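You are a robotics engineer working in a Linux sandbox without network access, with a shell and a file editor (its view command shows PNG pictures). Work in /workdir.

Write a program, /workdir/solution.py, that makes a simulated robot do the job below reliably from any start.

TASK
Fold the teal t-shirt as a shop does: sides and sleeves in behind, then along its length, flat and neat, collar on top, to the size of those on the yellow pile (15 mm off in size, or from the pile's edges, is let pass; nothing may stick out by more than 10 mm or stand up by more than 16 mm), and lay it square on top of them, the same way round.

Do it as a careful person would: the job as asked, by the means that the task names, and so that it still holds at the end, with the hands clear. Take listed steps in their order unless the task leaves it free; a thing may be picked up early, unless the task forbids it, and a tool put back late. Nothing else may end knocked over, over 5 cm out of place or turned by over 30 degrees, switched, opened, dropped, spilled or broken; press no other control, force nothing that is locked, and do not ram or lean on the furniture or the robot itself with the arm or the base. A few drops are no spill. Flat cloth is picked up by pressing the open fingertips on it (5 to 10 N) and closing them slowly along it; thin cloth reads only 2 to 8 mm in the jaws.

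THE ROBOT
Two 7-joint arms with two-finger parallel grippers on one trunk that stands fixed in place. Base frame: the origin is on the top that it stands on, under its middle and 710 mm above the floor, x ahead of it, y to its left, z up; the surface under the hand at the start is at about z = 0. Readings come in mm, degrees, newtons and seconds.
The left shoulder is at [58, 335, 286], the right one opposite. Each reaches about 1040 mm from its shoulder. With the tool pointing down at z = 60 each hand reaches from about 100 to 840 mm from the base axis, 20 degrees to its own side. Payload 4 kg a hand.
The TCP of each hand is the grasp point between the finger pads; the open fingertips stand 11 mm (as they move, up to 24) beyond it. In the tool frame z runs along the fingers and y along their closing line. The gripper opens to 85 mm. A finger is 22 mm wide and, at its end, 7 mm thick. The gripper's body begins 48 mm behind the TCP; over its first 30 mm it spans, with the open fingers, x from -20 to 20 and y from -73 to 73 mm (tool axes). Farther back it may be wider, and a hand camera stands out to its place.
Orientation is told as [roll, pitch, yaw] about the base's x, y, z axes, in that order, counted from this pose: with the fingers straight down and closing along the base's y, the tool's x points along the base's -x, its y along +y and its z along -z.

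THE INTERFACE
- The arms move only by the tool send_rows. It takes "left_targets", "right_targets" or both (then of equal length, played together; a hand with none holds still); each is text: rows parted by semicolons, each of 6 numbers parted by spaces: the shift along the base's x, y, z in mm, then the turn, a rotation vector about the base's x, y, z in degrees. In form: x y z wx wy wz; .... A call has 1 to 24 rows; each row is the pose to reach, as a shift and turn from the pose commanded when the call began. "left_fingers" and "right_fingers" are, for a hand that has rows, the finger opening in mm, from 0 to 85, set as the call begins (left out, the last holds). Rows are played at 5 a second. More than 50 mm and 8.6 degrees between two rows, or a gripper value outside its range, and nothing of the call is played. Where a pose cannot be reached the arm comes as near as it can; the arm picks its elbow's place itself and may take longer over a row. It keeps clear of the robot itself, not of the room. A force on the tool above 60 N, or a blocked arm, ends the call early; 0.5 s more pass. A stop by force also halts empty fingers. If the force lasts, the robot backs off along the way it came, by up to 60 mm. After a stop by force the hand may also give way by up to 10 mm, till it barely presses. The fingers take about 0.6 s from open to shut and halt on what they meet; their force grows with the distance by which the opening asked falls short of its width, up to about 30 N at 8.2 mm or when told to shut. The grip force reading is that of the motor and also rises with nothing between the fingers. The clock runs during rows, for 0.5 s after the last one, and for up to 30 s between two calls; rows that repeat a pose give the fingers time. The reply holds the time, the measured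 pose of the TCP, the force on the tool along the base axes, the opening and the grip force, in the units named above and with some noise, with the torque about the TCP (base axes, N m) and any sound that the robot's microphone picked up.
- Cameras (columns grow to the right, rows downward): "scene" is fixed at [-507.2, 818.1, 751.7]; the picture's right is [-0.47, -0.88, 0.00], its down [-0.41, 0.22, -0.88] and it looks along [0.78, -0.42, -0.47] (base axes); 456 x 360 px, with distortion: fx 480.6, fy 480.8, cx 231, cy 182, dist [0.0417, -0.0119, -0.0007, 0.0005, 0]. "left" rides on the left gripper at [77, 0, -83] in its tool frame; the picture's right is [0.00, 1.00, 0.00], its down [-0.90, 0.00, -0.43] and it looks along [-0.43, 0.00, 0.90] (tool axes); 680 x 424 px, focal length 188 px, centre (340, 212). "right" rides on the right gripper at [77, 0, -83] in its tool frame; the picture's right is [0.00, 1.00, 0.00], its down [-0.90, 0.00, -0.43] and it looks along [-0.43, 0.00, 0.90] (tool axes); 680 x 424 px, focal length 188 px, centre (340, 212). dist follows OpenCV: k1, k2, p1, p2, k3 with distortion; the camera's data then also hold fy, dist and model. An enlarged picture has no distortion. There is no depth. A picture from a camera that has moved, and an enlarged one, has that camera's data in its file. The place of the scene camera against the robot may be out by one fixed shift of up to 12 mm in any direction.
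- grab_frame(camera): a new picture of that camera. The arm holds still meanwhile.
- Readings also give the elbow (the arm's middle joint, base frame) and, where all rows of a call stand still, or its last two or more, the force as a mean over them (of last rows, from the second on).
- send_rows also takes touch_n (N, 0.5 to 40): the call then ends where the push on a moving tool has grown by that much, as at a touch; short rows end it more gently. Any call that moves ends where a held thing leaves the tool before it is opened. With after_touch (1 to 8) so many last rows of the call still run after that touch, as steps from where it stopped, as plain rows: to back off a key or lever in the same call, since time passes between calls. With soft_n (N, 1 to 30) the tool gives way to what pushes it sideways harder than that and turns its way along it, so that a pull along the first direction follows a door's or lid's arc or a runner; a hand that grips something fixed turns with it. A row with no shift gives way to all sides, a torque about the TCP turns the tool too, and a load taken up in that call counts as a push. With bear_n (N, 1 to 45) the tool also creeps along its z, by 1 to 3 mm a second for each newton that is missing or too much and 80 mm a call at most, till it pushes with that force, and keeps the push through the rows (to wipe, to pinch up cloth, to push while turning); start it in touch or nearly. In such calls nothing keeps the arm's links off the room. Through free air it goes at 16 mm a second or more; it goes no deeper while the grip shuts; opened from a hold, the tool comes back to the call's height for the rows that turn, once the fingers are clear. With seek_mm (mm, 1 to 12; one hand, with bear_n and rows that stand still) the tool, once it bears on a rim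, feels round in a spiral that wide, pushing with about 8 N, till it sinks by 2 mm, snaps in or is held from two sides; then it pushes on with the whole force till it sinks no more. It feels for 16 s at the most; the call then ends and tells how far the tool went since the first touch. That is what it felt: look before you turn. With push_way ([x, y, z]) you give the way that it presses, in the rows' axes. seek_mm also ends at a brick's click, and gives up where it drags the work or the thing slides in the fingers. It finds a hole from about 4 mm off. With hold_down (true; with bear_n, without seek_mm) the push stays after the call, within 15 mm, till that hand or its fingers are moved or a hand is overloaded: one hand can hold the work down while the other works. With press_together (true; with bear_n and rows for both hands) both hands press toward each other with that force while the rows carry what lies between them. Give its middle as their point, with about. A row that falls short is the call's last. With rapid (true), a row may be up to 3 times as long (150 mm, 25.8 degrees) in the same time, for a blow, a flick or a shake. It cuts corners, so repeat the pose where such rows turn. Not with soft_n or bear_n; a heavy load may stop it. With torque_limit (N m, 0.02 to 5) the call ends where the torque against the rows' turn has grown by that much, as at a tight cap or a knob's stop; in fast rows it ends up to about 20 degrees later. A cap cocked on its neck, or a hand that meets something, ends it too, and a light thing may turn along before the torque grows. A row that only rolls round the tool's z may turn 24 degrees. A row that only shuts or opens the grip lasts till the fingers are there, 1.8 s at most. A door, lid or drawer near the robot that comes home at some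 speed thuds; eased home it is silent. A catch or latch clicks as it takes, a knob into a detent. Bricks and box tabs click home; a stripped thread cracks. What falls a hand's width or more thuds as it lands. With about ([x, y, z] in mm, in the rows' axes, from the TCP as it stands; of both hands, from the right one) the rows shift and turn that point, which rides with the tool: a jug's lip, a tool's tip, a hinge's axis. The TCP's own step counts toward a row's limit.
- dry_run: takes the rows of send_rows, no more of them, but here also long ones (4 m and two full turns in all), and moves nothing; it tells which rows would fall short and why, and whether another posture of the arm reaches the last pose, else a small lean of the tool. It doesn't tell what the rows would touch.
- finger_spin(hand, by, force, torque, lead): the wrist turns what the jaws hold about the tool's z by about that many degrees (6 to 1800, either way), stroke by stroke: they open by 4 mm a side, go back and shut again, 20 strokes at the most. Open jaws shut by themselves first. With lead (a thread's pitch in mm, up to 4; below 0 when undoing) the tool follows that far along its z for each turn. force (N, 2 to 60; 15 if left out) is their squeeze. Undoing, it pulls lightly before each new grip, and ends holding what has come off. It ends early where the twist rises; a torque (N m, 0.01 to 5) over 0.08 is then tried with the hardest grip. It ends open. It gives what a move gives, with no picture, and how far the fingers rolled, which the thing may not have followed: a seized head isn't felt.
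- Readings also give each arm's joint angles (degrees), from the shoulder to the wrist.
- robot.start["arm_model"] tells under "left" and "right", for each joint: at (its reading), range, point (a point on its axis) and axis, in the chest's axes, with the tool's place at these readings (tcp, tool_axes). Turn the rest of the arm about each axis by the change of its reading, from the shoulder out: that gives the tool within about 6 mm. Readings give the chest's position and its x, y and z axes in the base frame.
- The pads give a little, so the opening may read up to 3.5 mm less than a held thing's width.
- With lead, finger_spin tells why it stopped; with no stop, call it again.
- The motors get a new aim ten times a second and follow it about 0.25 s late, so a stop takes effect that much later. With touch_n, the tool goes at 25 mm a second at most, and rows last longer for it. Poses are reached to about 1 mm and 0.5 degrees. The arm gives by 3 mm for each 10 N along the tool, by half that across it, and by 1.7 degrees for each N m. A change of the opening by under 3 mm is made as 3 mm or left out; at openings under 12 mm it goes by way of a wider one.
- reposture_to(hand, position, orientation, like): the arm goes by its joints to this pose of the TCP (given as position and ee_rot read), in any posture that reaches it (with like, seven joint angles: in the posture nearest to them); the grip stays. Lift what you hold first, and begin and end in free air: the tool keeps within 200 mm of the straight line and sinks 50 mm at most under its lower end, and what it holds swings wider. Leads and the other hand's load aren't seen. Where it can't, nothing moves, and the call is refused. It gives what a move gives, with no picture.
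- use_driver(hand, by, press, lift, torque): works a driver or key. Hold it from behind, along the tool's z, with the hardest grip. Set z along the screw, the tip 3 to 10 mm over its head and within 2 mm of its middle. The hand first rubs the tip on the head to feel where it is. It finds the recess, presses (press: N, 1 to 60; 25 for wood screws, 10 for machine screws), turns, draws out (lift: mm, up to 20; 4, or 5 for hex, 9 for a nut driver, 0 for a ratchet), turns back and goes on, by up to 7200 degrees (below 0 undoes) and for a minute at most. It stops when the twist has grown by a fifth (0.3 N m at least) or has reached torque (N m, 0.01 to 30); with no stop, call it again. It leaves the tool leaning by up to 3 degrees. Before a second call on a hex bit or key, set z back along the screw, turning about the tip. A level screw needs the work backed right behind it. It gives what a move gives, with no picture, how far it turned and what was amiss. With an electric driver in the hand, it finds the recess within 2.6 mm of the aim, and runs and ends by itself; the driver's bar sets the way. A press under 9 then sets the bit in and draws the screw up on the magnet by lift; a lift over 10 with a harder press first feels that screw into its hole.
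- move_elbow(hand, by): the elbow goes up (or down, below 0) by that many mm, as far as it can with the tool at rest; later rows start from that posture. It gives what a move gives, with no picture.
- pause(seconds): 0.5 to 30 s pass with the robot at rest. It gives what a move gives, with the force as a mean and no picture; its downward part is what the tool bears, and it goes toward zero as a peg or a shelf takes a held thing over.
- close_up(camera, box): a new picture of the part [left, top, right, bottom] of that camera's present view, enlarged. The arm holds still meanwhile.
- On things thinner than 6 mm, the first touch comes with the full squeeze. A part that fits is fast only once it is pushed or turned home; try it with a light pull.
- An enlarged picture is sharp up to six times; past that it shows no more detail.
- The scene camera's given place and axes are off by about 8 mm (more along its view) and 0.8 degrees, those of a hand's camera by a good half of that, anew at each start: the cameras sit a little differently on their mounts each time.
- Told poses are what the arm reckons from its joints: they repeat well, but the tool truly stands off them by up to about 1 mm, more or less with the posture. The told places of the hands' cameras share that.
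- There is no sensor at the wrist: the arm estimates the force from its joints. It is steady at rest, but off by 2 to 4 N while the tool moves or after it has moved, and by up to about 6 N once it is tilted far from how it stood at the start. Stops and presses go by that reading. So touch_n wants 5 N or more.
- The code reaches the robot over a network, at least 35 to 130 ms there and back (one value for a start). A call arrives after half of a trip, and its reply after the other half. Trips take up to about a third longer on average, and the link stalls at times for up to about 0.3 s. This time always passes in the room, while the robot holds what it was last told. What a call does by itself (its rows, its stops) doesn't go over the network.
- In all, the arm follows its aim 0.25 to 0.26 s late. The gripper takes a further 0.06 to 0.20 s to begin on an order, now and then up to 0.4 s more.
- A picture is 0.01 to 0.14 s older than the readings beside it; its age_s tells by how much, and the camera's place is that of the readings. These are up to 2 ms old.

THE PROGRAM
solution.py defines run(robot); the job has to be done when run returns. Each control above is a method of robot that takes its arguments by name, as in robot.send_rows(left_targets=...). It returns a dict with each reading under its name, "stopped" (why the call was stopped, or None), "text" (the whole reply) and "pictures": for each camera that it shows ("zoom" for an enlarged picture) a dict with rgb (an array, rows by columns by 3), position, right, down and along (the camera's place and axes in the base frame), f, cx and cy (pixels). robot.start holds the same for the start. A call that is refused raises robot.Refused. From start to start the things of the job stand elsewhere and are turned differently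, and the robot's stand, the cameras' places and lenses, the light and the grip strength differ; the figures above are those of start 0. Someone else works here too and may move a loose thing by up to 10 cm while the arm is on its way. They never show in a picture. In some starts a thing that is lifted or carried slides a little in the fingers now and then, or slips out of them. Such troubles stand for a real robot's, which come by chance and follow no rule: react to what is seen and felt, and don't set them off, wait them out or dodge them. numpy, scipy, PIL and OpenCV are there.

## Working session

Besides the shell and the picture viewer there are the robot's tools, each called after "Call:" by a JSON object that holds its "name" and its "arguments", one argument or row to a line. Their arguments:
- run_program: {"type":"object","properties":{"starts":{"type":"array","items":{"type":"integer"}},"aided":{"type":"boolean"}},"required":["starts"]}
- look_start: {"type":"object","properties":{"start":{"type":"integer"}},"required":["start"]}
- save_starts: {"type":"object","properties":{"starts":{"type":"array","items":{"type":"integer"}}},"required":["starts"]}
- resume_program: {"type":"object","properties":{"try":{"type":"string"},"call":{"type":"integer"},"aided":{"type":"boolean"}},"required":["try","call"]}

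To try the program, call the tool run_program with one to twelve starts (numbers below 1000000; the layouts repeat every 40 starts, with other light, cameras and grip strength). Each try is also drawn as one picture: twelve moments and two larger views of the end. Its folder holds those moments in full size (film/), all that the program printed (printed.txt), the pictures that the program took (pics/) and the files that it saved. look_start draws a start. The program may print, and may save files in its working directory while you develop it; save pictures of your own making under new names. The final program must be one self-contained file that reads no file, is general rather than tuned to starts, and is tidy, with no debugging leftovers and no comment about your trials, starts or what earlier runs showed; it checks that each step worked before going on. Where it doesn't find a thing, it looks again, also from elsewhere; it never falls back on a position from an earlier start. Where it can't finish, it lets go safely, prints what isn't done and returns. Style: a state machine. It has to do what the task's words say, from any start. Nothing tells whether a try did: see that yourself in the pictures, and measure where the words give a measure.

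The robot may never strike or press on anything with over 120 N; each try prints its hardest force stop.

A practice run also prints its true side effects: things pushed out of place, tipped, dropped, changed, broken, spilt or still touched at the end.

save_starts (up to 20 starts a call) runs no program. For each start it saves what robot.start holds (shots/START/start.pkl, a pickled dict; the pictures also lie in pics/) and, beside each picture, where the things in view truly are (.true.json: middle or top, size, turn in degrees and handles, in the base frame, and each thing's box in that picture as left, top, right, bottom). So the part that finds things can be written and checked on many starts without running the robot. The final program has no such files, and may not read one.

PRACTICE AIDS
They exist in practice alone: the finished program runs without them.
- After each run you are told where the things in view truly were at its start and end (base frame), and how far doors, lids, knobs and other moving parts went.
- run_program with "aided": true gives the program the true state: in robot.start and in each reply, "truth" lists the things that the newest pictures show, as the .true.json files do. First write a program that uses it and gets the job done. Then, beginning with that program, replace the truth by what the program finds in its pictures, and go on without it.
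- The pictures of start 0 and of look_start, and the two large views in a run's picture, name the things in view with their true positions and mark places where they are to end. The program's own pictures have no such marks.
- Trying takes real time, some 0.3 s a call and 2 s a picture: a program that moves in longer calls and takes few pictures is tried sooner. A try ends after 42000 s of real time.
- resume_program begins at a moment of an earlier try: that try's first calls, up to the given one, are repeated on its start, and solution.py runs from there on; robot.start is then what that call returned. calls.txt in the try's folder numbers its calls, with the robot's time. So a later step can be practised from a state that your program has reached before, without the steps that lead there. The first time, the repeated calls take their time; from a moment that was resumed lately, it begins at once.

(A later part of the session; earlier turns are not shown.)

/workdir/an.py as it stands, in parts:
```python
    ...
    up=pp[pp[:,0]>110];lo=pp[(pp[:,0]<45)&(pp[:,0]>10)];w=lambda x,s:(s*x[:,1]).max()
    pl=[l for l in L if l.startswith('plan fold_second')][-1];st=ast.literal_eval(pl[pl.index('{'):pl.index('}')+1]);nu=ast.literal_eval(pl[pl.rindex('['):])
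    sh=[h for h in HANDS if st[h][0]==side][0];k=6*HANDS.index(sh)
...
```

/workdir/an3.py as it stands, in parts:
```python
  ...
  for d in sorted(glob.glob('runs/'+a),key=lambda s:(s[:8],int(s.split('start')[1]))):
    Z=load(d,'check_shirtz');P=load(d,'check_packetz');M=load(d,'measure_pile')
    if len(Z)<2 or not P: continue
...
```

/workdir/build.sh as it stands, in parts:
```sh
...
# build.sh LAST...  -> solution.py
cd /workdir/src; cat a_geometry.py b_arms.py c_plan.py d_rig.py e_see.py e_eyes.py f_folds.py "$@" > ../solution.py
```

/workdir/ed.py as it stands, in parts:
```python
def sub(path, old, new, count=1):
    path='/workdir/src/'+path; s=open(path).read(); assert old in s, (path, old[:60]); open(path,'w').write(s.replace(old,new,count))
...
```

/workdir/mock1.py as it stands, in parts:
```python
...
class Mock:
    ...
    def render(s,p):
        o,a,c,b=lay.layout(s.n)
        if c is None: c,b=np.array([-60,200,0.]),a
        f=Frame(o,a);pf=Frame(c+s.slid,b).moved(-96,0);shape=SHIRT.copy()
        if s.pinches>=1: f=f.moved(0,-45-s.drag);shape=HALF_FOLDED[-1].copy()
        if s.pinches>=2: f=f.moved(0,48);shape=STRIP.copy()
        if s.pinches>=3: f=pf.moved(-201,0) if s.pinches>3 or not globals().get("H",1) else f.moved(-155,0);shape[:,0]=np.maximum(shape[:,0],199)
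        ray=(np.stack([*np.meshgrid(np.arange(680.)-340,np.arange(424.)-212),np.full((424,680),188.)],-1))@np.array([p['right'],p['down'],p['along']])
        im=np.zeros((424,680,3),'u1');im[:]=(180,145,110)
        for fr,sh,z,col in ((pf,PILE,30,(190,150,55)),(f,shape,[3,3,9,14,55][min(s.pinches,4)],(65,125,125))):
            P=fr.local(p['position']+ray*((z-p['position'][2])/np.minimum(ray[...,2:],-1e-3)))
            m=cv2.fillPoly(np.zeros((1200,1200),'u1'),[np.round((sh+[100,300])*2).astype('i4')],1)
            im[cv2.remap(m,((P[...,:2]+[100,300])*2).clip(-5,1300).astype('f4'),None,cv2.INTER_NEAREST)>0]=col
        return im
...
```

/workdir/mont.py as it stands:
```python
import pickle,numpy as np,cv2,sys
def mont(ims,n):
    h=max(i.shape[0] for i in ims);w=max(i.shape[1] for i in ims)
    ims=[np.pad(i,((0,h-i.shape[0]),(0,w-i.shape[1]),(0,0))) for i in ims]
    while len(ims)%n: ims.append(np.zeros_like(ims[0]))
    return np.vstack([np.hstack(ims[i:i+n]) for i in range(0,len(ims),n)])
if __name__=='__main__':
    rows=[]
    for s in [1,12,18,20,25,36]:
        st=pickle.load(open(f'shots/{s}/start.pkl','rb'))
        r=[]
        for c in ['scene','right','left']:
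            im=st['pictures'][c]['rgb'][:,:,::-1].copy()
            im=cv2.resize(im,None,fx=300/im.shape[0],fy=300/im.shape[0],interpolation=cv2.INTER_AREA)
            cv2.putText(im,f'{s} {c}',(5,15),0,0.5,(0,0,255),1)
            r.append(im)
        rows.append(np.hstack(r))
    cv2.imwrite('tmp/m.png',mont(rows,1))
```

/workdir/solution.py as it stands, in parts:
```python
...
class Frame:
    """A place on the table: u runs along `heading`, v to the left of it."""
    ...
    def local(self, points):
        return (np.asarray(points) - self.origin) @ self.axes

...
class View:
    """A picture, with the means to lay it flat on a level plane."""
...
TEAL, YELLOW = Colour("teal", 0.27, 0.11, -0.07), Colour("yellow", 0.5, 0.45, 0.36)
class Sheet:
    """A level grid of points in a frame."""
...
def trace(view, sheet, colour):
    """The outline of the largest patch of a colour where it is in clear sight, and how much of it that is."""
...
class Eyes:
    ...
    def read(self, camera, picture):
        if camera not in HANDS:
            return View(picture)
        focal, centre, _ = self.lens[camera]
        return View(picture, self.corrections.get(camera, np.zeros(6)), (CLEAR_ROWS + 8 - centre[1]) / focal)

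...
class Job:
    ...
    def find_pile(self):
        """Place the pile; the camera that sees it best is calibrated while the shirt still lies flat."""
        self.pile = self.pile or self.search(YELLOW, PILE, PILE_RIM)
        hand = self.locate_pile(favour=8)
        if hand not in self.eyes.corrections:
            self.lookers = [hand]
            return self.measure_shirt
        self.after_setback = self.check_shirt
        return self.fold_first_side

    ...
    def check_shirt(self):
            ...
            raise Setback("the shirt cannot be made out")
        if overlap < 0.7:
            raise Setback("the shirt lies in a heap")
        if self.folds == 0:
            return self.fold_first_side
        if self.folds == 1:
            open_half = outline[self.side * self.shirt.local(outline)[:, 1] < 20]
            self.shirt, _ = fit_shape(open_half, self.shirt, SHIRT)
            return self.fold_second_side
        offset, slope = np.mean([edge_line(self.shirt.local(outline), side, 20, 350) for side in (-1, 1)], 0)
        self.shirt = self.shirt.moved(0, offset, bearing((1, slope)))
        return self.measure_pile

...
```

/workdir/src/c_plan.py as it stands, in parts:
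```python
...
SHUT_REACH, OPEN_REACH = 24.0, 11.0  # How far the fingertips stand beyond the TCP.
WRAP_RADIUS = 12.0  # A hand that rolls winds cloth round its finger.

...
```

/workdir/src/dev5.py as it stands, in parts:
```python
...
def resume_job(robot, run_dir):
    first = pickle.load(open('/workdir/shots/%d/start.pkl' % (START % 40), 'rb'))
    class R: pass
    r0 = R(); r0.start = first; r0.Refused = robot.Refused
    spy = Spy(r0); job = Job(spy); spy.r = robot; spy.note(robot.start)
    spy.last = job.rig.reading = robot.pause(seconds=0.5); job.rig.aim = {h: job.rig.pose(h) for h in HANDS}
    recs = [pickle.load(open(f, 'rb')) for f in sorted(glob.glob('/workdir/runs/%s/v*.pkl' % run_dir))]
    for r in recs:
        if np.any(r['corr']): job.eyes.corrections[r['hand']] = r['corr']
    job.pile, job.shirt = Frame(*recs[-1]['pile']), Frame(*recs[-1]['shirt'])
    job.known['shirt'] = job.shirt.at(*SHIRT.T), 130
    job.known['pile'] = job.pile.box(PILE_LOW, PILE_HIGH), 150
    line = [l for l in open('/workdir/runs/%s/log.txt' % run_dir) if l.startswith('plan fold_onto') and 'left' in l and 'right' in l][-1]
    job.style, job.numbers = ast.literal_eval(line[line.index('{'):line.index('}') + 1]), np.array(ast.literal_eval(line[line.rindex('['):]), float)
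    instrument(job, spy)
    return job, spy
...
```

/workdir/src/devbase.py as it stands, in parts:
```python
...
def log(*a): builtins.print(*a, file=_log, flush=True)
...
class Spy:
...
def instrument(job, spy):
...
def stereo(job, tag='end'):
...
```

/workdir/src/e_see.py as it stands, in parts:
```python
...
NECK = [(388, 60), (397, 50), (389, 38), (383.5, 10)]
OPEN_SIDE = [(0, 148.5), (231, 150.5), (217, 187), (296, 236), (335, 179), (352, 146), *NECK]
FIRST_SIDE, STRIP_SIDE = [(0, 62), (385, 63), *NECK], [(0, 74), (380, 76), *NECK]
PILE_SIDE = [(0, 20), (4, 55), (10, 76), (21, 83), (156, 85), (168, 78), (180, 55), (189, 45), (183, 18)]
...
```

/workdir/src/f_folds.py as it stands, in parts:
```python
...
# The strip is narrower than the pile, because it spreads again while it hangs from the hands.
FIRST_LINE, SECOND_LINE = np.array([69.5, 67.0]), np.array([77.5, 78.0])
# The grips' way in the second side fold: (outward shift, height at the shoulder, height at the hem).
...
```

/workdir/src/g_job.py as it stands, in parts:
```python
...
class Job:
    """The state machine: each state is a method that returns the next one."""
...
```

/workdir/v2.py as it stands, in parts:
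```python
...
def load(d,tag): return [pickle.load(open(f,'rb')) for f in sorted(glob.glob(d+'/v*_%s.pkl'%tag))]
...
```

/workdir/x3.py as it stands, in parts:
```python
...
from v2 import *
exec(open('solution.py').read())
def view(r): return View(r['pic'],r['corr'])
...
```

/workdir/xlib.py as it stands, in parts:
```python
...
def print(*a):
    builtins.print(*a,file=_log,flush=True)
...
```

```bash
cd /workdir; cat > an4.py <<'EOF'
import sys,glob,re,ast,pickle,cv2
from v2 import load,fix,rect
exec(open('solution.py').read())
def view(r): return View(r['pic'],r['corr'])
def collar(p):
    t=[]
    for s in (1,-1):
        q=p[(s*p[:,1]>22)&(s*p[:,1]<66)];q=q[q[:,0]>q[:,0].max()-2.5];t.append(q.mean(0))
    return np.array(t)
def w(p,lo,hi): q=p[(p[:,0]>lo)&(p[:,0]<hi)];return np.array([q[:,1].max(),q[:,1].min()])
out=[]
for a in sys.argv[1:]:
  for d in sorted(glob.glob('runs/'+a),key=lambda s:(s[:8],int(s.split('start')[1]))):
    Z=load(d,'check_shirtz');M=load(d,'measure_pile');F=load(d,'fold_second_side');F0=load(d,'fold_first_side')
    if len(Z)<2 or not M: continue
    L=open(d+'/log.txt').read().split('\n');f0=Frame(*F0[0]['shirt']);f1=Frame(*F[0]['shirt']);f2=Frame(*M[0]['shirt'])
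    o,_=trace(view(Z[0]),Sheet(f1,(-30,-150),(430,260),6,1),TEAL);h=f1.local(o)[:,:2];c=collar(h)[:,1].mean()
    o,_=trace(view(Z[-1]),Sheet(f2,(-30,-150),(430,150),9,1),TEAL);p=f2.local(o)[:,:2];m=collar(p)[:,1].mean()
    pl=[l for l in L if l.startswith('plan fold_second')][0];x=ast.literal_eval(pl[pl.rindex('['):])
    row=[-w(h,5,40)[1],-w(h,180,220)[1],-w(h,330,375)[1]+c,c,*((w(p,330,375)-m)*[1,-1]),np.subtract(*w(p,5,40)),np.subtract(*w(p,180,220)),f0.local(f1.origin)[1],f1.local(f2.origin)[1]]
    out.append(row);print(d[5:].replace('_start',':').ljust(8),'first hem/mid/sh %3.0f %3.0f %3.0f c %3.0f | strip L %3.0f R %3.0f hem %3.0f mid %3.0f | drag %4.0f %4.0f'%tuple(row),x[1:6],x[7:12])
EOF
python an4.py '020*' '021*' '026*' 2>&1 | tail -40
```

```text
020:2    first hem/mid/sh  76  75  75 c   3 | strip L  86 R  81 hem 148 mid 157 | drag  -48   52 [5, 1, 1, -1, 2] [-12, -1, 1, 0, -1]
020:17   first hem/mid/sh  66  66  75 c   4 | strip L  86 R  83 hem 165 mid 163 | drag  -56   42 [6, 0, 0, 1, 0] [-15, -1, -1, 1, -3]
020:35   first hem/mid/sh  77  72  72 c   5 | strip L  86 R  92 hem 174 mid 173 | drag  -45   38 [2, 0, 0, 0, 2] [-7, 0, 1, -1, -4]
020:46   first hem/mid/sh  64  65  72 c   6 | strip L  86 R  87 hem 156 mid 165 | drag  -55   46 [6, 0, 1, -2, 0] [-15, -1, -2, -1, -2]
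020:49   first hem/mid/sh  72  71  70 c   6 | strip L  84 R  77 hem 154 mid 163 | drag  -45   41 [0, 0, 0, 0, 0] [0, 0, 0, 0, 0]
020:60   first hem/mid/sh  64  67  74 c   3 | strip L  85 R  83 hem 161 mid 164 | drag  -52   45 [0, 0, 0, 0, 0] [-14, 0, 0, 0, 0]
020:61   first hem/mid/sh  61  64  72 c   6 | strip L  86 R  85 hem 162 mid 164 | drag -121   45 [-18, -4, 1, 10, -2] [0, 0, -2, 1, 0]
020:63   first hem/mid/sh  65  66  73 c   4 | strip L  84 R  81 hem 153 mid 159 | drag  -55   48 [0, 0, 0, 1, 0] [-5, 0, 1, 0, 1]
020:73   first hem/mid/sh  63  69  76 c   1 | strip L  86 R  85 hem 153 mid 161 | drag  -54   49 [6, 0, 1, -1, -1] [-13, -1, 1, 2, -6]
020:76   first hem/mid/sh  79  72  72 c   6 | strip L  85 R  82 hem 167 mid 168 | drag  -43   42 [7, 0, 0, 0, 2] [-14, -1, 0, -1, -2]
020:87   first hem/mid/sh  64  65  75 c   5 | strip L  75 R  84 hem 154 mid 158 | drag -118   46 [6, 0, 0, 1, 1] [-14, 0, 1, -2, -3]
020:94   first hem/mid/sh  65  67  73 c   4 | strip L  85 R  81 hem 152 mid 160 | drag  -52   47 [0, 0, 1, 0, 2] [-1, 0, -1, 2, -4]
021:45   first hem/mid/sh  65  66  67 c   3 | strip L  74 R  77 hem 156 mid 158 | drag  -49   50 [0, 0, 0, 0, 0] [0, 0, 0, 0, 0]
021:56   first hem/mid/sh  66  66  66 c   2 | strip L  77 R  73 hem 151 mid 156 | drag -115   46 [1, 0, 1, 0, 1] [-3, 0, -1, 0, -4]
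021:59   first hem/mid/sh  62  62  66 c   7 | strip L  68 R  75 hem 148 mid 147 | drag  -54   47 [0, 0, 0, 0, 0] [0, 0, 0, 0, 0]
021:78   first hem/mid/sh  65  65  66 c   4 | strip L  74 R  68 hem 148 mid 146 | drag  -52   49 [0, 0, 0, 0, 2] [0, 0, 0, 1, -4]
021:86   first hem/mid/sh  65  64  65 c   7 | strip L  74 R  71 hem 146 mid 147 | drag  -53   47 [6, 0, -1, -2, 2] [-15, 0, 0, 1, -2]
021:89   first hem/mid/sh  65  64  65 c   5 | strip L  73 R  70 hem 145 mid 146 | drag  -54   50 [0, 0, 0, 0, 0] [0, 0, 0, 0, 0]
021:100  first hem/mid/sh  66  65  66 c   6 | strip L  78 R  69 hem 153 mid 152 | drag  -54   47 [0, 0, 1, 0, 0] [-13, 0, 1, 0, 0]
021:101  first hem/mid/sh  62  64  65 c   4 | strip L  74 R  74 hem 152 mid 151 | drag -114   48 [-13, -3, 1, 11, 0] [0, 0, -1, 1, 1]
021:103  first hem/mid/sh  66  66  71 c   5 | strip L  74 R  81 hem 152 mid 153 | drag  -56   45 [0, 0, 2, 0, 0] [-6, 0, 0, 0, 0]
021:113  first hem/mid/sh  66  64  72 c  10 | strip L  76 R  82 hem 151 mid 152 | drag  -52   49 [6, 0, 1, -1, 1] [-13, 0, -3, -1, -5]
021:115  first hem/mid/sh  67  67  66 c   4 | strip L  74 R  73 hem 147 mid 151 | drag  -53   47 [2, 0, 0, -2, 1] [-5, 0, -1, 1, -4]
021:116  first hem/mid/sh  66  67  72 c   4 | strip L  74 R  84 hem 157 mid 156 | drag  -52   48 [6, 0, 0, -2, 0] [-13, 0, 0, 2, -3]
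026:124  first hem/mid/sh  65  66  72 c   5 | strip L  77 R  80 hem 151 mid 153 | drag  -48   48 [5, 1, 1, 0, 1] [-14, 0, -1, -3, -2]
026:125  first hem/mid/sh  64  65  65 c   3 | strip L  77 R  75 hem 150 mid 156 | drag  -49   43 [0, 0, 0, 0, 0] [0, 0, 0, 0, 0]
026:126  first hem/mid/sh  66  65  66 c   6 | strip L  75 R  72 hem 149 mid 148 | drag  -49   53 [6, 1, 1, 0, 0] [-15, -1, -1, 1, -3]
026:133  first hem/mid/sh  66  66  73 c   4 | strip L  74 R  81 hem 156 mid 147 | drag  -48   45 [0, 0, 0, 0, 0] [0, 0, 0, 0, -2]
026:140  first hem/mid/sh  66  65  67 c   5 | strip L  76 R  72 hem 144 mid 147 | drag  -50   52 [-1, 0, 0, -1, -1] [-13, 0, -1, 0, 0]
026:143  first hem/mid/sh  66  65  66 c   5 | strip L  75 R  75 hem 148 mid 150 | drag  -48   45 [1, 0, 0, 0, 0] [-5, 0, -1, 0, 0]
026:144  first hem/mid/sh  64  65  65 c   3 | strip L  82 R  73 hem 153 mid 158 | drag  -49   42 [7, 0, 1, -1, 1] [-14, 0, -1, 1, -3]
026:146  first hem/mid/sh  64  64  65 c   6 | strip L  75 R  69 hem 140 mid 141 | drag  -53   47 [4, 0, 1, 2, 1] [-15, -1, 0, 3, -2]
026:150  first hem/mid/sh  62  64  70 c   6 | strip L  76 R  80 hem 146 mid 154 | drag  -51   48 [2, 0, -1, -1, 1] [-2, 0, 0, -1, -4]
026:153  first hem/mid/sh  64  65  72 c   7 | strip L  76 R  79 hem 144 mid 149 | drag  -51   48 [6, 0, 1, 0, 0] [-13, -1, -1, 1, -5]
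026:156  first hem/mid/sh  68  66  74 c   6 | strip L  74 R  83 hem 151 mid 153 | drag  -49   44 [5, 0, 0, 0, 2] [-13, 0, -1, 0, -2]
026:158  first hem/mid/sh  67  67  72 c   5 | strip L  74 R  79 hem 152 mid 149 | drag  -51   49 [0, 0, 1, 0, 1] [0, 0, -1, 0, -3]
```

```bash
cd /workdir; cat > e6.py <<'EOF'
from ed import *
sub('f_folds.py','np.array([69.5, 67.0]), np.array([77.5, 78.0])','np.array([69.5, 71.0]), np.array([77.5, 77.0])')
sub('e_see.py','[(0, 62), (385, 63), *NECK], [(0, 74), (380, 76), *NECK]','[(0, 65), (385, 67), *NECK], [(0, 75), (380, 78), *NECK]')
sub('c_plan.py','WRAP_RADIUS = 12.0','WRAP_RADIUS = 16.0')
EOF
python e6.py
sed -i 's/f=pf.moved(-201,0) if s.pinches>3 or not globals().get("H",1) else f.moved(-155,0)/f=pf.moved(-201,0)/; s/\[3,3,9,14,55\]\[min(s.pinches,4)\]/[3,3,9,55][min(s.pinches,3)]/' mock1.py
cat > src/dev7.py <<'EOF'
SHORT = [(205, 210), (205, 185), (190, 158), (92, 60), (38, 23), (23, 14)]
LONG = LAYING_WAYS[0][0]
VARIANTS = [(o, s, w) for o, s in ((52, 78), (52, 112), (82, 78), (82, 112), (82, 94), (66, 94)) for w in 'SL']
OPENING, LENGTH_SPAN, WAY = VARIANTS[VAR % 12]
LENGTH_PINCH = (OPENING, 10, 9); k = (195 - OPENING / 2) / 169
way = [(195 + (u - 195) * k, h * k if h > 25 else h) for u, h in (SHORT if WAY == 'S' else LONG)]
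LAYING_WAYS = [(way, 0.0)]
def run(robot):
    spy = Spy(robot); job = Job(spy); instrument(job, spy); log('VARIANT', VARIANTS[VAR % 12]); job.may_slide = False
    job.run()
    if job.laid and not os.environ.get('V'): stereo(job)
EOF
./build.sh g_job.py devbase.py dev7.py; timeout 570 ./mall.sh 694 614 2>&1 | tail; for n in 694 614; do grep -h "VARI\|^plan fold_onto\|SETBACK\|Error\|cpu" tmp/o$n.txt | cut -c1-170; done
```

```text
VARIANT (82, 78, 'L')
plan fold_onto_pile trouble 0.0 cost 2.3 {'left': (-1, 0), 'right': (1, 1)} [-4, -7, 0, 1, 1, 1, -2, 25, 4, 0, 18, -2, -2, 3]
694 cpu 59 t 119 repostures 16 bad 0 []
VARIANT (52, 112, 'L')
plan fold_onto_pile trouble 0.0 cost 2.3 {'left': (-1, 0), 'right': (1, 0)} [-12, -9, 0, -3, 1, 2, 1, 25, 3, -1, 17, -5, 4, 6]
614 cpu 60 t 120 repostures 16 bad 0 []
```

Call:
{"name": "run_program", "arguments": {
  "starts": [494,534,574,614,654,694,734,774,814,854,894,934],
  "aided": true
}}

```text
start 494: the program ran to its end; ended at 229 s after 79 calls; force stops 0; side effects: none; picture: runs/028_start494/film.png
truly, at the start (base frame, mm): teal t-shirt middle [380.0, 190.0, 2.0], its own corners (two of the hem, then the upper outer ends) [[165.0, 326.0, 2.0], [186.0, 26.0, 3.0], [497.0, -33.0, 3.0], [465.0, 427.0, 3.0]], the middle of its top edge [560.0, 203.0, 2.0], 100% lying open; folded yellow t-shirt middle [248.0, 512.0, 30.0], turned -89.0 degrees; folded yellow t-shirt middle [242.0, 516.0, 10.0], turned -91.0 degrees; yellow shampoo bar box middle [330.0, -193.0, 15.0], turned -93.0 degrees; green curl butter jar middle [240.0, -200.0, 21.0], turned -97.0 degrees; purple scalp oil box middle [410.0, -260.0, 17.0], turned -88.0 degrees; silver edge balm tin middle [310.0, -285.0, 14.0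], turned -81.0 degrees; pink hair mask jar middle [220.0, -285.0, 21.0], turned -86.0 degrees
truly, at the end (base frame, mm): teal t-shirt middle [237.0, 511.0, 58.0], its own corners (two of the hem, then the upper outer ends) [[305.0, 541.0, 49.0], [299.0, 495.0, 51.0], [268.0, 544.0, 68.0], [267.0, 463.0, 68.0]], the middle of its top edge [324.0, 520.0, 42.0], 24% lying open; folded yellow t-shirt middle [248.0, 512.0, 30.0], turned -89.0 degrees; folded yellow t-shirt middle [242.0, 516.0, 10.0], turned -91.0 degrees
The teal shirt lies folded on the yellow pile.

start 534: the program ran to its end; ended at 227 s after 81 calls; force stops 0; side effects: none; picture: runs/028_start534/film.png
truly, at the start (base frame, mm): teal t-shirt middle [380.0, 190.0, 2.0], its own corners (two of the hem, then the upper outer ends) [[165.0, 326.0, 2.0], [186.0, 26.0, 3.0], [497.0, -33.0, 3.0], [465.0, 427.0, 3.0]], the middle of its top edge [560.0, 203.0, 2.0], 100% lying open; folded yellow t-shirt middle [248.0, 512.0, 30.0], turned -89.0 degrees; folded yellow t-shirt middle [242.0, 516.0, 10.0], turned -91.0 degrees; yellow shampoo bar box middle [330.0, -193.0, 15.0], turned -93.0 degrees; green curl butter jar middle [240.0, -200.0, 21.0], turned -97.0 degrees; purple scalp oil box middle [410.0, -260.0, 17.0], turned -88.0 degrees; silver edge balm tin middle [310.0, -285.0, 14.0], turned -81.0 degrees
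truly, at the end (base frame, mm): teal t-shirt middle [244.0, 511.0, 52.0], its own corners (two of the hem, then the upper outer ends) [[340.0, 556.0, 55.0], [338.0, 506.0, 52.0], [299.0, 545.0, 57.0], [281.0, 463.0, 55.0]], the middle of its top edge [336.0, 514.0, 54.0], 27% lying open; folded yellow t-shirt middle [248.0, 512.0, 30.0], turned -89.0 degrees; folded yellow t-shirt middle [242.0, 516.0, 10.0], turned -91.0 degrees
truly, parts that move: window handle turns from 0 (shut) to 90 (open) degrees: 0 at the start, 0 to 0 on the way, 0 at the end
The teal shirt lies folded on the yellow pile.

start 574: the program ran to its end; ended at 238 s after 79 calls; force stops 0; side effects: none; picture: runs/028_start574/film.png
truly, at the start (base frame, mm): teal t-shirt middle [380.0, 190.0, 2.0], its own corners (two of the hem, then the upper outer ends) [[165.0, 326.0, 2.0], [186.0, 26.0, 3.0], [497.0, -33.0, 3.0], [465.0, 427.0, 3.0]], the middle of its top edge [560.0, 203.0, 2.0], 100% lying open; yellow shampoo bar box middle [330.0, -193.0, 15.0], turned -93.0 degrees; folded yellow t-shirt middle [248.0, 512.0, 30.0], turned -89.0 degrees; green curl butter jar middle [240.0, -200.0, 21.0], turned -97.0 degrees; folded yellow t-shirt middle [242.0, 516.0, 10.0], turned -91.0 degrees; purple scalp oil box middle [410.0, -260.0, 17.0], turned -88.0 degrees; silver edge balm tin middle [310.0, -285.0, 14.0], turned -81.0 degrees; pink hair mask jar middle [220.0, -285.0, 21.0], turned -86.0 degrees
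truly, at the end (base frame, mm): teal t-shirt middle [237.0, 511.0, 55.0], its own corners (two of the hem, then the upper outer ends) [[328.0, 543.0, 47.0], [335.0, 481.0, 52.0], [281.0, 549.0, 61.0], [270.0, 465.0, 58.0]], the middle of its top edge [328.0, 517.0, 54.0], 26% lying open; folded yellow t-shirt middle [248.0, 512.0, 30.0], turned -89.0 degrees; folded yellow t-shirt middle [242.0, 516.0, 10.0], turned -91.0 degrees
truly, parts that move: window handle turns from 0 (shut) to 90 (open) degrees: 0 at the start, 0 to 0 on the way, 0 at the end
The teal shirt lies folded on the yellow pile.

start 614: the program ran to its end; ended at 239 s after 80 calls; force stops 0; side effects: none; picture: runs/028_start614/film.png
truly, at the start (base frame, mm): teal t-shirt middle [380.0, 190.0, 2.0], its own corners (two of the hem, then the upper outer ends) [[165.0, 326.0, 2.0], [186.0, 26.0, 3.0], [497.0, -33.0, 3.0], [465.0, 427.0, 3.0]], the middle of its top edge [560.0, 203.0, 2.0], 100% lying open; yellow shampoo bar box middle [330.0, -193.0, 15.0], turned -93.0 degrees; green curl butter jar middle [240.0, -200.0, 21.0], turned -97.0 degrees; folded yellow t-shirt middle [248.0, 512.0, 30.0], turned -89.0 degrees; folded yellow t-shirt middle [242.0, 516.0, 10.0], turned -91.0 degrees; purple scalp oil box middle [410.0, -260.0, 17.0], turned -88.0 degrees; silver edge balm tin middle [310.0, -285.0, 14.0], turned -81.0 degrees; pink hair mask jar middle [220.0, -285.0, 21.0], turned -86.0 degrees
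truly, at the end (base frame, mm): teal t-shirt middle [241.0, 505.0, 52.0], its own corners (two of the hem, then the upper outer ends) [[339.0, 536.0, 55.0], [334.0, 485.0, 50.0], [302.0, 536.0, 55.0], [262.0, 448.0, 54.0]], the middle of its top edge [335.0, 514.0, 54.0], 27% lying open; folded yellow t-shirt middle [248.0, 512.0, 30.0], turned -89.0 degrees; folded yellow t-shirt middle [242.0, 516.0, 10.0], turned -91.0 degrees
The teal shirt lies folded on the yellow pile.

start 654: the program ran to its end; ended at 216 s after 80 calls; force stops 0; side effects: none; picture: runs/028_start654/film.png
truly, at the start (base frame, mm): teal t-shirt middle [380.0, 190.0, 2.0], its own corners (two of the hem, then the upper outer ends) [[165.0, 326.0, 2.0], [186.0, 26.0, 3.0], [497.0, -33.0, 3.0], [465.0, 427.0, 3.0]], the middle of its top edge [560.0, 203.0, 2.0], 100% lying open; folded yellow t-shirt middle [248.0, 512.0, 30.0], turned -89.0 degrees; folded yellow t-shirt middle [242.0, 516.0, 10.0], turned -91.0 degrees; yellow shampoo bar box middle [330.0, -193.0, 15.0], turned -93.0 degrees; green curl butter jar middle [240.0, -200.0, 21.0], turned -97.0 degrees; purple scalp oil box middle [410.0, -260.0, 17.0], turned -88.0 degrees; silver edge balm tin middle [310.0, -285.0, 14.0], turned -81.0 degrees; pink hair mask jar middle [220.0, -285.0, 21.0], turned -86.0 degrees
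truly, at the end (base frame, mm): teal t-shirt middle [244.0, 506.0, 54.0], its own corners (two of the hem, then the upper outer ends) [[337.0, 529.0, 51.0], [318.0, 469.0, 48.0], [312.0, 536.0, 62.0], [271.0, 458.0, 57.0]], the middle of its top edge [339.0, 516.0, 51.0], 26% lying open; folded yellow t-shirt middle [248.0, 512.0, 30.0], turned -89.0 degrees; folded yellow t-shirt middle [242.0, 516.0, 10.0], turned -91.0 degrees
The teal shirt lies folded on the yellow pile.

start 694: the program ran to its end; ended at 233 s after 78 calls; force stops 0; side effects: none; picture: runs/028_start694/film.png
truly, at the start (base frame, mm): teal t-shirt middle [380.0, 190.0, 2.0], its own corners (two of the hem, then the upper outer ends) [[165.0, 326.0, 2.0], [186.0, 26.0, 3.0], [497.0, -33.0, 3.0], [465.0, 427.0, 3.0]], the middle of its top edge [560.0, 203.0, 2.0], 100% lying open; folded yellow t-shirt middle [248.0, 512.0, 30.0], turned -89.0 degrees; folded yellow t-shirt middle [242.0, 516.0, 10.0], turned -91.0 degrees; yellow shampoo bar box middle [330.0, -193.0, 15.0], turned -93.0 degrees; green curl butter jar middle [240.0, -200.0, 21.0], turned -97.0 degrees; purple scalp oil box middle [410.0, -260.0, 17.0], turned -88.0 degrees; silver edge balm tin middle [310.0, -285.0, 14.0], turned -81.0 degrees; pink hair mask jar middle [220.0, -285.0, 21.0], turned -86.0 degrees
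truly, at the end (base frame, mm): teal t-shirt middle [249.0, 507.0, 55.0], its own corners (two of the hem, then the upper outer ends) [[349.0, 538.0, 54.0], [340.0, 473.0, 51.0], [293.0, 503.0, 45.0], [257.0, 465.0, 54.0]], the middle of its top edge [341.0, 510.0, 51.0], 24% lying open; folded yellow t-shirt middle [248.0, 512.0, 30.0], turned -89.0 degrees; folded yellow t-shirt middle [242.0, 516.0, 10.0], turned -91.0 degrees
truly, parts that move: brown carton left top flap turns from 90 (shut) to 0 (open) degrees: 0 at the start, 0 to 0 on the way, 0 at the end
The teal shirt lies folded on the yellow pile.

start 734: the program ran to its end; ended at 237 s after 81 calls; force stops 0; side effects: none; picture: runs/028_start734/film.png
truly, at the start (base frame, mm): teal t-shirt middle [380.0, 190.0, 2.0], its own corners (two of the hem, then the upper outer ends) [[165.0, 326.0, 2.0], [186.0, 26.0, 3.0], [497.0, -33.0, 3.0], [465.0, 427.0, 3.0]], the middle of its top edge [560.0, 203.0, 2.0], 100% lying open; folded yellow t-shirt middle [248.0, 512.0, 30.0], turned -89.0 degrees; folded yellow t-shirt middle [242.0, 516.0, 10.0], turned -91.0 degrees; yellow shampoo bar box middle [330.0, -193.0, 15.0], turned -93.0 degrees; green curl butter jar middle [240.0, -200.0, 21.0], turned -97.0 degrees
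truly, at the end (base frame, mm): teal t-shirt middle [245.0, 508.0, 53.0], its own corners (two of the hem, then the upper outer ends) [[331.0, 552.0, 55.0], [326.0, 494.0, 50.0], [320.0, 523.0, 49.0], [275.0, 457.0, 59.0]], the middle of its top edge [337.0, 516.0, 51.0], 27% lying open; folded yellow t-shirt middle [248.0, 512.0, 30.0], turned -89.0 degrees; folded yellow t-shirt middle [242.0, 516.0, 10.0], turned -91.0 degrees
The teal shirt lies folded on the yellow pile.

start 774: the program ran to its end; ended at 214 s after 79 calls; force stops 0; side effects: none; picture: runs/028_start774/film.png
truly, at the start (base frame, mm): teal t-shirt middle [380.0, 190.0, 2.0], its own corners (two of the hem, then the upper outer ends) [[165.0, 326.0, 2.0], [186.0, 26.0, 3.0], [497.0, -33.0, 3.0], [465.0, 427.0, 3.0]], the middle of its top edge [560.0, 203.0, 2.0], 100% lying open; folded yellow t-shirt middle [248.0, 512.0, 30.0], turned -89.0 degrees; folded yellow t-shirt middle [242.0, 516.0, 10.0], turned -91.0 degrees; yellow shampoo bar box middle [330.0, -193.0, 15.0], turned -93.0 degrees; green curl butter jar middle [240.0, -200.0, 21.0], turned -97.0 degrees; purple scalp oil box middle [410.0, -260.0, 17.0], turned -88.0 degrees; silver edge balm tin middle [310.0, -285.0, 14.0], turned -81.0 degrees
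truly, at the end (base frame, mm): teal t-shirt middle [241.0, 511.0, 53.0], its own corners (two of the hem, then the upper outer ends) [[339.0, 538.0, 55.0], [339.0, 487.0, 50.0], [293.0, 550.0, 51.0], [264.0, 455.0, 56.0]], the middle of its top edge [331.0, 519.0, 55.0], 27% lying open; folded yellow t-shirt middle [248.0, 512.0, 30.0], turned -89.0 degrees; folded yellow t-shirt middle [242.0, 516.0, 10.0], turned -91.0 degrees
The teal shirt lies folded on the yellow pile.

start 814: the program ran to its end; ended at 241 s after 80 calls; force stops 0; side effects: none; picture: runs/028_start814/film.png
truly, at the start (base frame, mm): teal t-shirt middle [380.0, 190.0, 2.0], its own corners (two of the hem, then the upper outer ends) [[165.0, 326.0, 2.0], [186.0, 26.0, 3.0], [497.0, -33.0, 3.0], [465.0, 427.0, 3.0]], the middle of its top edge [560.0, 203.0, 2.0], 100% lying open; folded yellow t-shirt middle [248.0, 512.0, 30.0], turned -89.0 degrees; folded yellow t-shirt middle [242.0, 516.0, 10.0], turned -91.0 degrees; yellow shampoo bar box middle [330.0, -193.0, 15.0], turned -93.0 degrees; green curl butter jar middle [240.0, -200.0, 21.0], turned -97.0 degrees; purple scalp oil box middle [410.0, -260.0, 17.0], turned -88.0 degrees; silver edge balm tin middle [310.0, -285.0, 14.0], turned -81.0 degrees
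truly, at the end (base frame, mm): teal t-shirt middle [241.0, 510.0, 55.0], its own corners (two of the hem, then the upper outer ends) [[327.0, 529.0, 52.0], [318.0, 498.0, 51.0], [303.0, 545.0, 63.0], [270.0, 454.0, 66.0]], the middle of its top edge [331.0, 525.0, 52.0], 25% lying open; folded yellow t-shirt middle [248.0, 512.0, 30.0], turned -89.0 degrees; folded yellow t-shirt middle [242.0, 516.0, 10.0], turned -91.0 degrees
The teal shirt lies folded on the yellow pile.

start 854: the program ran to its end; ended at 234 s after 80 calls; force stops 0; side effects: none; picture: runs/028_start854/film.png
truly, at the start (base frame, mm): teal t-shirt middle [380.0, 190.0, 2.0], its own corners (two of the hem, then the upper outer ends) [[165.0, 326.0, 2.0], [186.0, 26.0, 3.0], [497.0, -33.0, 3.0], [465.0, 427.0, 3.0]], the middle of its top edge [560.0, 203.0, 2.0], 100% lying open; folded yellow t-shirt middle [248.0, 512.0, 30.0], turned -89.0 degrees; folded yellow t-shirt middle [242.0, 516.0, 10.0], turned -91.0 degrees; yellow shampoo bar box middle [330.0, -193.0, 15.0], turned -93.0 degrees; green curl butter jar middle [240.0, -200.0, 21.0], turned -97.0 degrees; purple scalp oil box middle [410.0, -260.0, 17.0], turned -88.0 degrees; silver edge balm tin middle [310.0, -285.0, 14.0], turned -81.0 degrees; pink hair mask jar middle [220.0, -285.0, 21.0], turned -86.0 degrees
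truly, at the end (base frame, mm): teal t-shirt middle [243.0, 507.0, 53.0], its own corners (two of the hem, then the upper outer ends) [[334.0, 551.0, 48.0], [338.0, 485.0, 48.0], [296.0, 540.0, 49.0], [268.0, 457.0, 55.0]], the middle of its top edge [338.0, 515.0, 49.0], 27% lying open; folded yellow t-shirt middle [248.0, 512.0, 30.0], turned -89.0 degrees; folded yellow t-shirt middle [242.0, 516.0, 10.0], turned -91.0 degrees
The teal shirt lies folded on the yellow pile.

start 894: the program ran to its end; ended at 222 s after 78 calls; force stops 0; side effects: none; picture: runs/028_start894/film.png
truly, at the start (base frame, mm): teal t-shirt middle [380.0, 190.0, 2.0], its own corners (two of the hem, then the upper outer ends) [[165.0, 326.0, 2.0], [186.0, 26.0, 3.0], [497.0, -32.0, 3.0], [465.0, 427.0, 3.0]], the middle of its top edge [560.0, 203.0, 2.0], 100% lying open; folded yellow t-shirt middle [247.0, 512.0, 30.0], turned -89.0 degrees; folded yellow t-shirt middle [242.0, 516.0, 10.0], turned -91.0 degrees; yellow shampoo bar box middle [330.0, -193.0, 15.0], turned -93.0 degrees; green curl butter jar middle [240.0, -200.0, 21.0], turned -97.0 degrees; purple scalp oil box middle [410.0, -260.0, 17.0], turned -88.0 degrees
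truly, at the end (base frame, mm): teal t-shirt middle [242.0, 507.0, 55.0], its own corners (two of the hem, then the upper outer ends) [[328.0, 532.0, 55.0], [324.0, 496.0, 56.0], [293.0, 552.0, 56.0], [260.0, 461.0, 56.0]], the middle of its top edge [336.0, 507.0, 49.0], 25% lying open; folded yellow t-shirt middle [247.0, 512.0, 30.0], turned -89.0 degrees; folded yellow t-shirt middle [242.0, 516.0, 10.0], turned -91.0 degrees
The teal shirt lies folded on the yellow pile.

start 934: the program ran to its end; ended at 230 s after 81 calls; force stops 0; side effects: none; picture: runs/028_start934/film.png
truly, at the start (base frame, mm): teal t-shirt middle [380.0, 190.0, 2.0], its own corners (two of the hem, then the upper outer ends) [[165.0, 326.0, 2.0], [186.0, 26.0, 3.0], [497.0, -33.0, 3.0], [465.0, 427.0, 3.0]], the middle of its top edge [560.0, 203.0, 2.0], 100% lying open; folded yellow t-shirt middle [248.0, 512.0, 30.0], turned -89.0 degrees; folded yellow t-shirt middle [242.0, 516.0, 10.0], turned -91.0 degrees; yellow shampoo bar box middle [330.0, -193.0, 15.0], turned -93.0 degrees; green curl butter jar middle [240.0, -200.0, 21.0], turned -97.0 degrees; purple scalp oil box middle [410.0, -260.0, 17.0], turned -88.0 degrees
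truly, at the end (base frame, mm): teal t-shirt middle [240.0, 511.0, 54.0], its own corners (two of the hem, then the upper outer ends) [[340.0, 557.0, 48.0], [339.0, 491.0, 51.0], [280.0, 552.0, 53.0], [260.0, 455.0, 62.0]], the middle of its top edge [331.0, 514.0, 51.0], 26% lying open; folded yellow t-shirt middle [248.0, 512.0, 30.0], turned -89.0 degrees; folded yellow t-shirt middle [242.0, 516.0, 10.0], turned -91.0 degrees
The teal shirt lies folded on the yellow pile.
```

```bash
cd /workdir; ./build.sh g_job.py; for d in $(ls -d runs/028* | sort -t t -k3 -n); do head -1 $d/log.txt; done | tr '\n' ' '; echo; python an3.py '028*' 2>&1 | cut -c1-125; python rep2.py '028*' 2>&1 | sed 's/jaws.*| w/w/; s/| pitch.*| top/top/'
```

```text
VARIANT (52, 78, 'S') VARIANT (52, 78, 'L') VARIANT (52, 112, 'S') VARIANT (52, 112, 'L') VARIANT (82, 78, 'S') VARIANT (82, 78, 'L') VARIANT (82, 112, 'S') VARIANT (82, 112, 'L') VARIANT (82, 94, 'S') VARIANT (82, 94, 'L') VARIANT (66, 94, 'S') VARIANT (66, 94, 'L') 
028:494  s 75 84 flare  18   9 skew   0 mid  78 -77 jaw 7.2 5.5 late 6.8 5.5 w0 p  -9  23 dp   0   5 r2  -1  16 r3  -1  -7 sd
028:534  s 76 82 flare  12  18 skew   1 mid  76 -77 jaw 7.6 8.0 late 7.6 7.2 w0 p  -8  25 dp   0   5 r2  -1  19 r3   1  -5 sd
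028:574  s 74 77 flare  14  16 skew   4 mid  74 -75 jaw 6.8 7.6 late 6.5 6.8 w0 p  -1  20 dp   0   5 r2  -1  18 r3   1  -4 sd
028:614  s 73 84 flare   9  20 skew  -3 mid  76 -77 jaw 7.6 7.6 late 7.6 6.4 w0 p  -2  21 dp   0   4 r2  -3  24 r3   1  -4 sd
028:654  s 79 82 flare   3  22 skew   1 mid  79 -79 jaw 8.5 8.0 late 8.5 8.0 w0 p  -7  25 dp   0   4 r2   4  11 r3   0  -3 sd
028:694  s 74 84 flare   6   7 skew  -8 mid  75 -76 jaw 6.5 7.5 late 6.5 7.2 w0 p  -8  25 dp   0   4 r2  -1  18 r3   0  -3 sd
028:734  s 76 82 flare  12  24 skew   4 mid  75 -76 jaw 6.9 6.4 late 6.4 6.4 w0 p  -1  20 dp   0   4 r2   0  17 r3   1  -2 sd
028:774  s 75 83 flare   8  16 skew   4 mid  78 -79 jaw 8.8 8.0 late 8.5 7.5 w0 p   0  20 dp   0   5 r2   0  20 r3   0  -3 sd
028:814  s 74 82 flare   5  24 skew   9 mid  78 -78 jaw 8.0 7.0 late 7.7 7.0 w0 p  -5  20 dp  -1   6 r2   0  15 r3   0  -3 sd
028:854  s 76 82 flare   8  13 skew  -2 mid  78 -77 jaw 8.0 7.2 late 8.0 6.8 w0 p  -3  22 dp   0   4 r2  -1  20 r3   1  -2 sd
028:894  s 74 82 flare   9   4 skew  -4 mid  71 -72 jaw 8.1 6.8 late 8.1 6.4 w0 p  -2  23 dp   0   5 r2  -2  13 r3   0  -3 sd
028:934  s 76 84 flare   9   6 skew  -2 mid  77 -78 jaw 7.3 6.6 late 6.6 6.3 w0 p  -3  22 dp  -1   6 r2   0  18 r3   2  -3 sd
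494 w [150 154] 2nd 1 [1, -3, -8, 9] top 82.0
534 w [144 156] 2nd 1 [-3, 6, 6, 2] top 70.0
574 w [142 152] 2nd 1 [4, -4, -2, 5] top 74.0
614 w [148 153] 2nd 1 [2, 10, 2, -4] top 72.0
654 w [149 158] 2nd 1 [-1, 10, 5, -4] top 79.0
694 w [143 156] 2nd 1 [-14, 3, 13, -13] top 77.0
734 w [139 155] 2nd 1 [0, 9, 4, 3] top 75.0
774 w [151 156] 2nd 1 [-2, -1, 3, 3] top 72.0
814 w [151 155] 2nd 1 [-1, 2, 0, 3] top 74.0
854 w [150 154] 2nd 1 [-2, 3, 6, -4] top 73.0
894 w [131 150] 2nd 1 [-8, -3, 8, -9] top 75.0
934 w [146 156] 2nd 1 [0, -3, 0, -3] top 76.0
```

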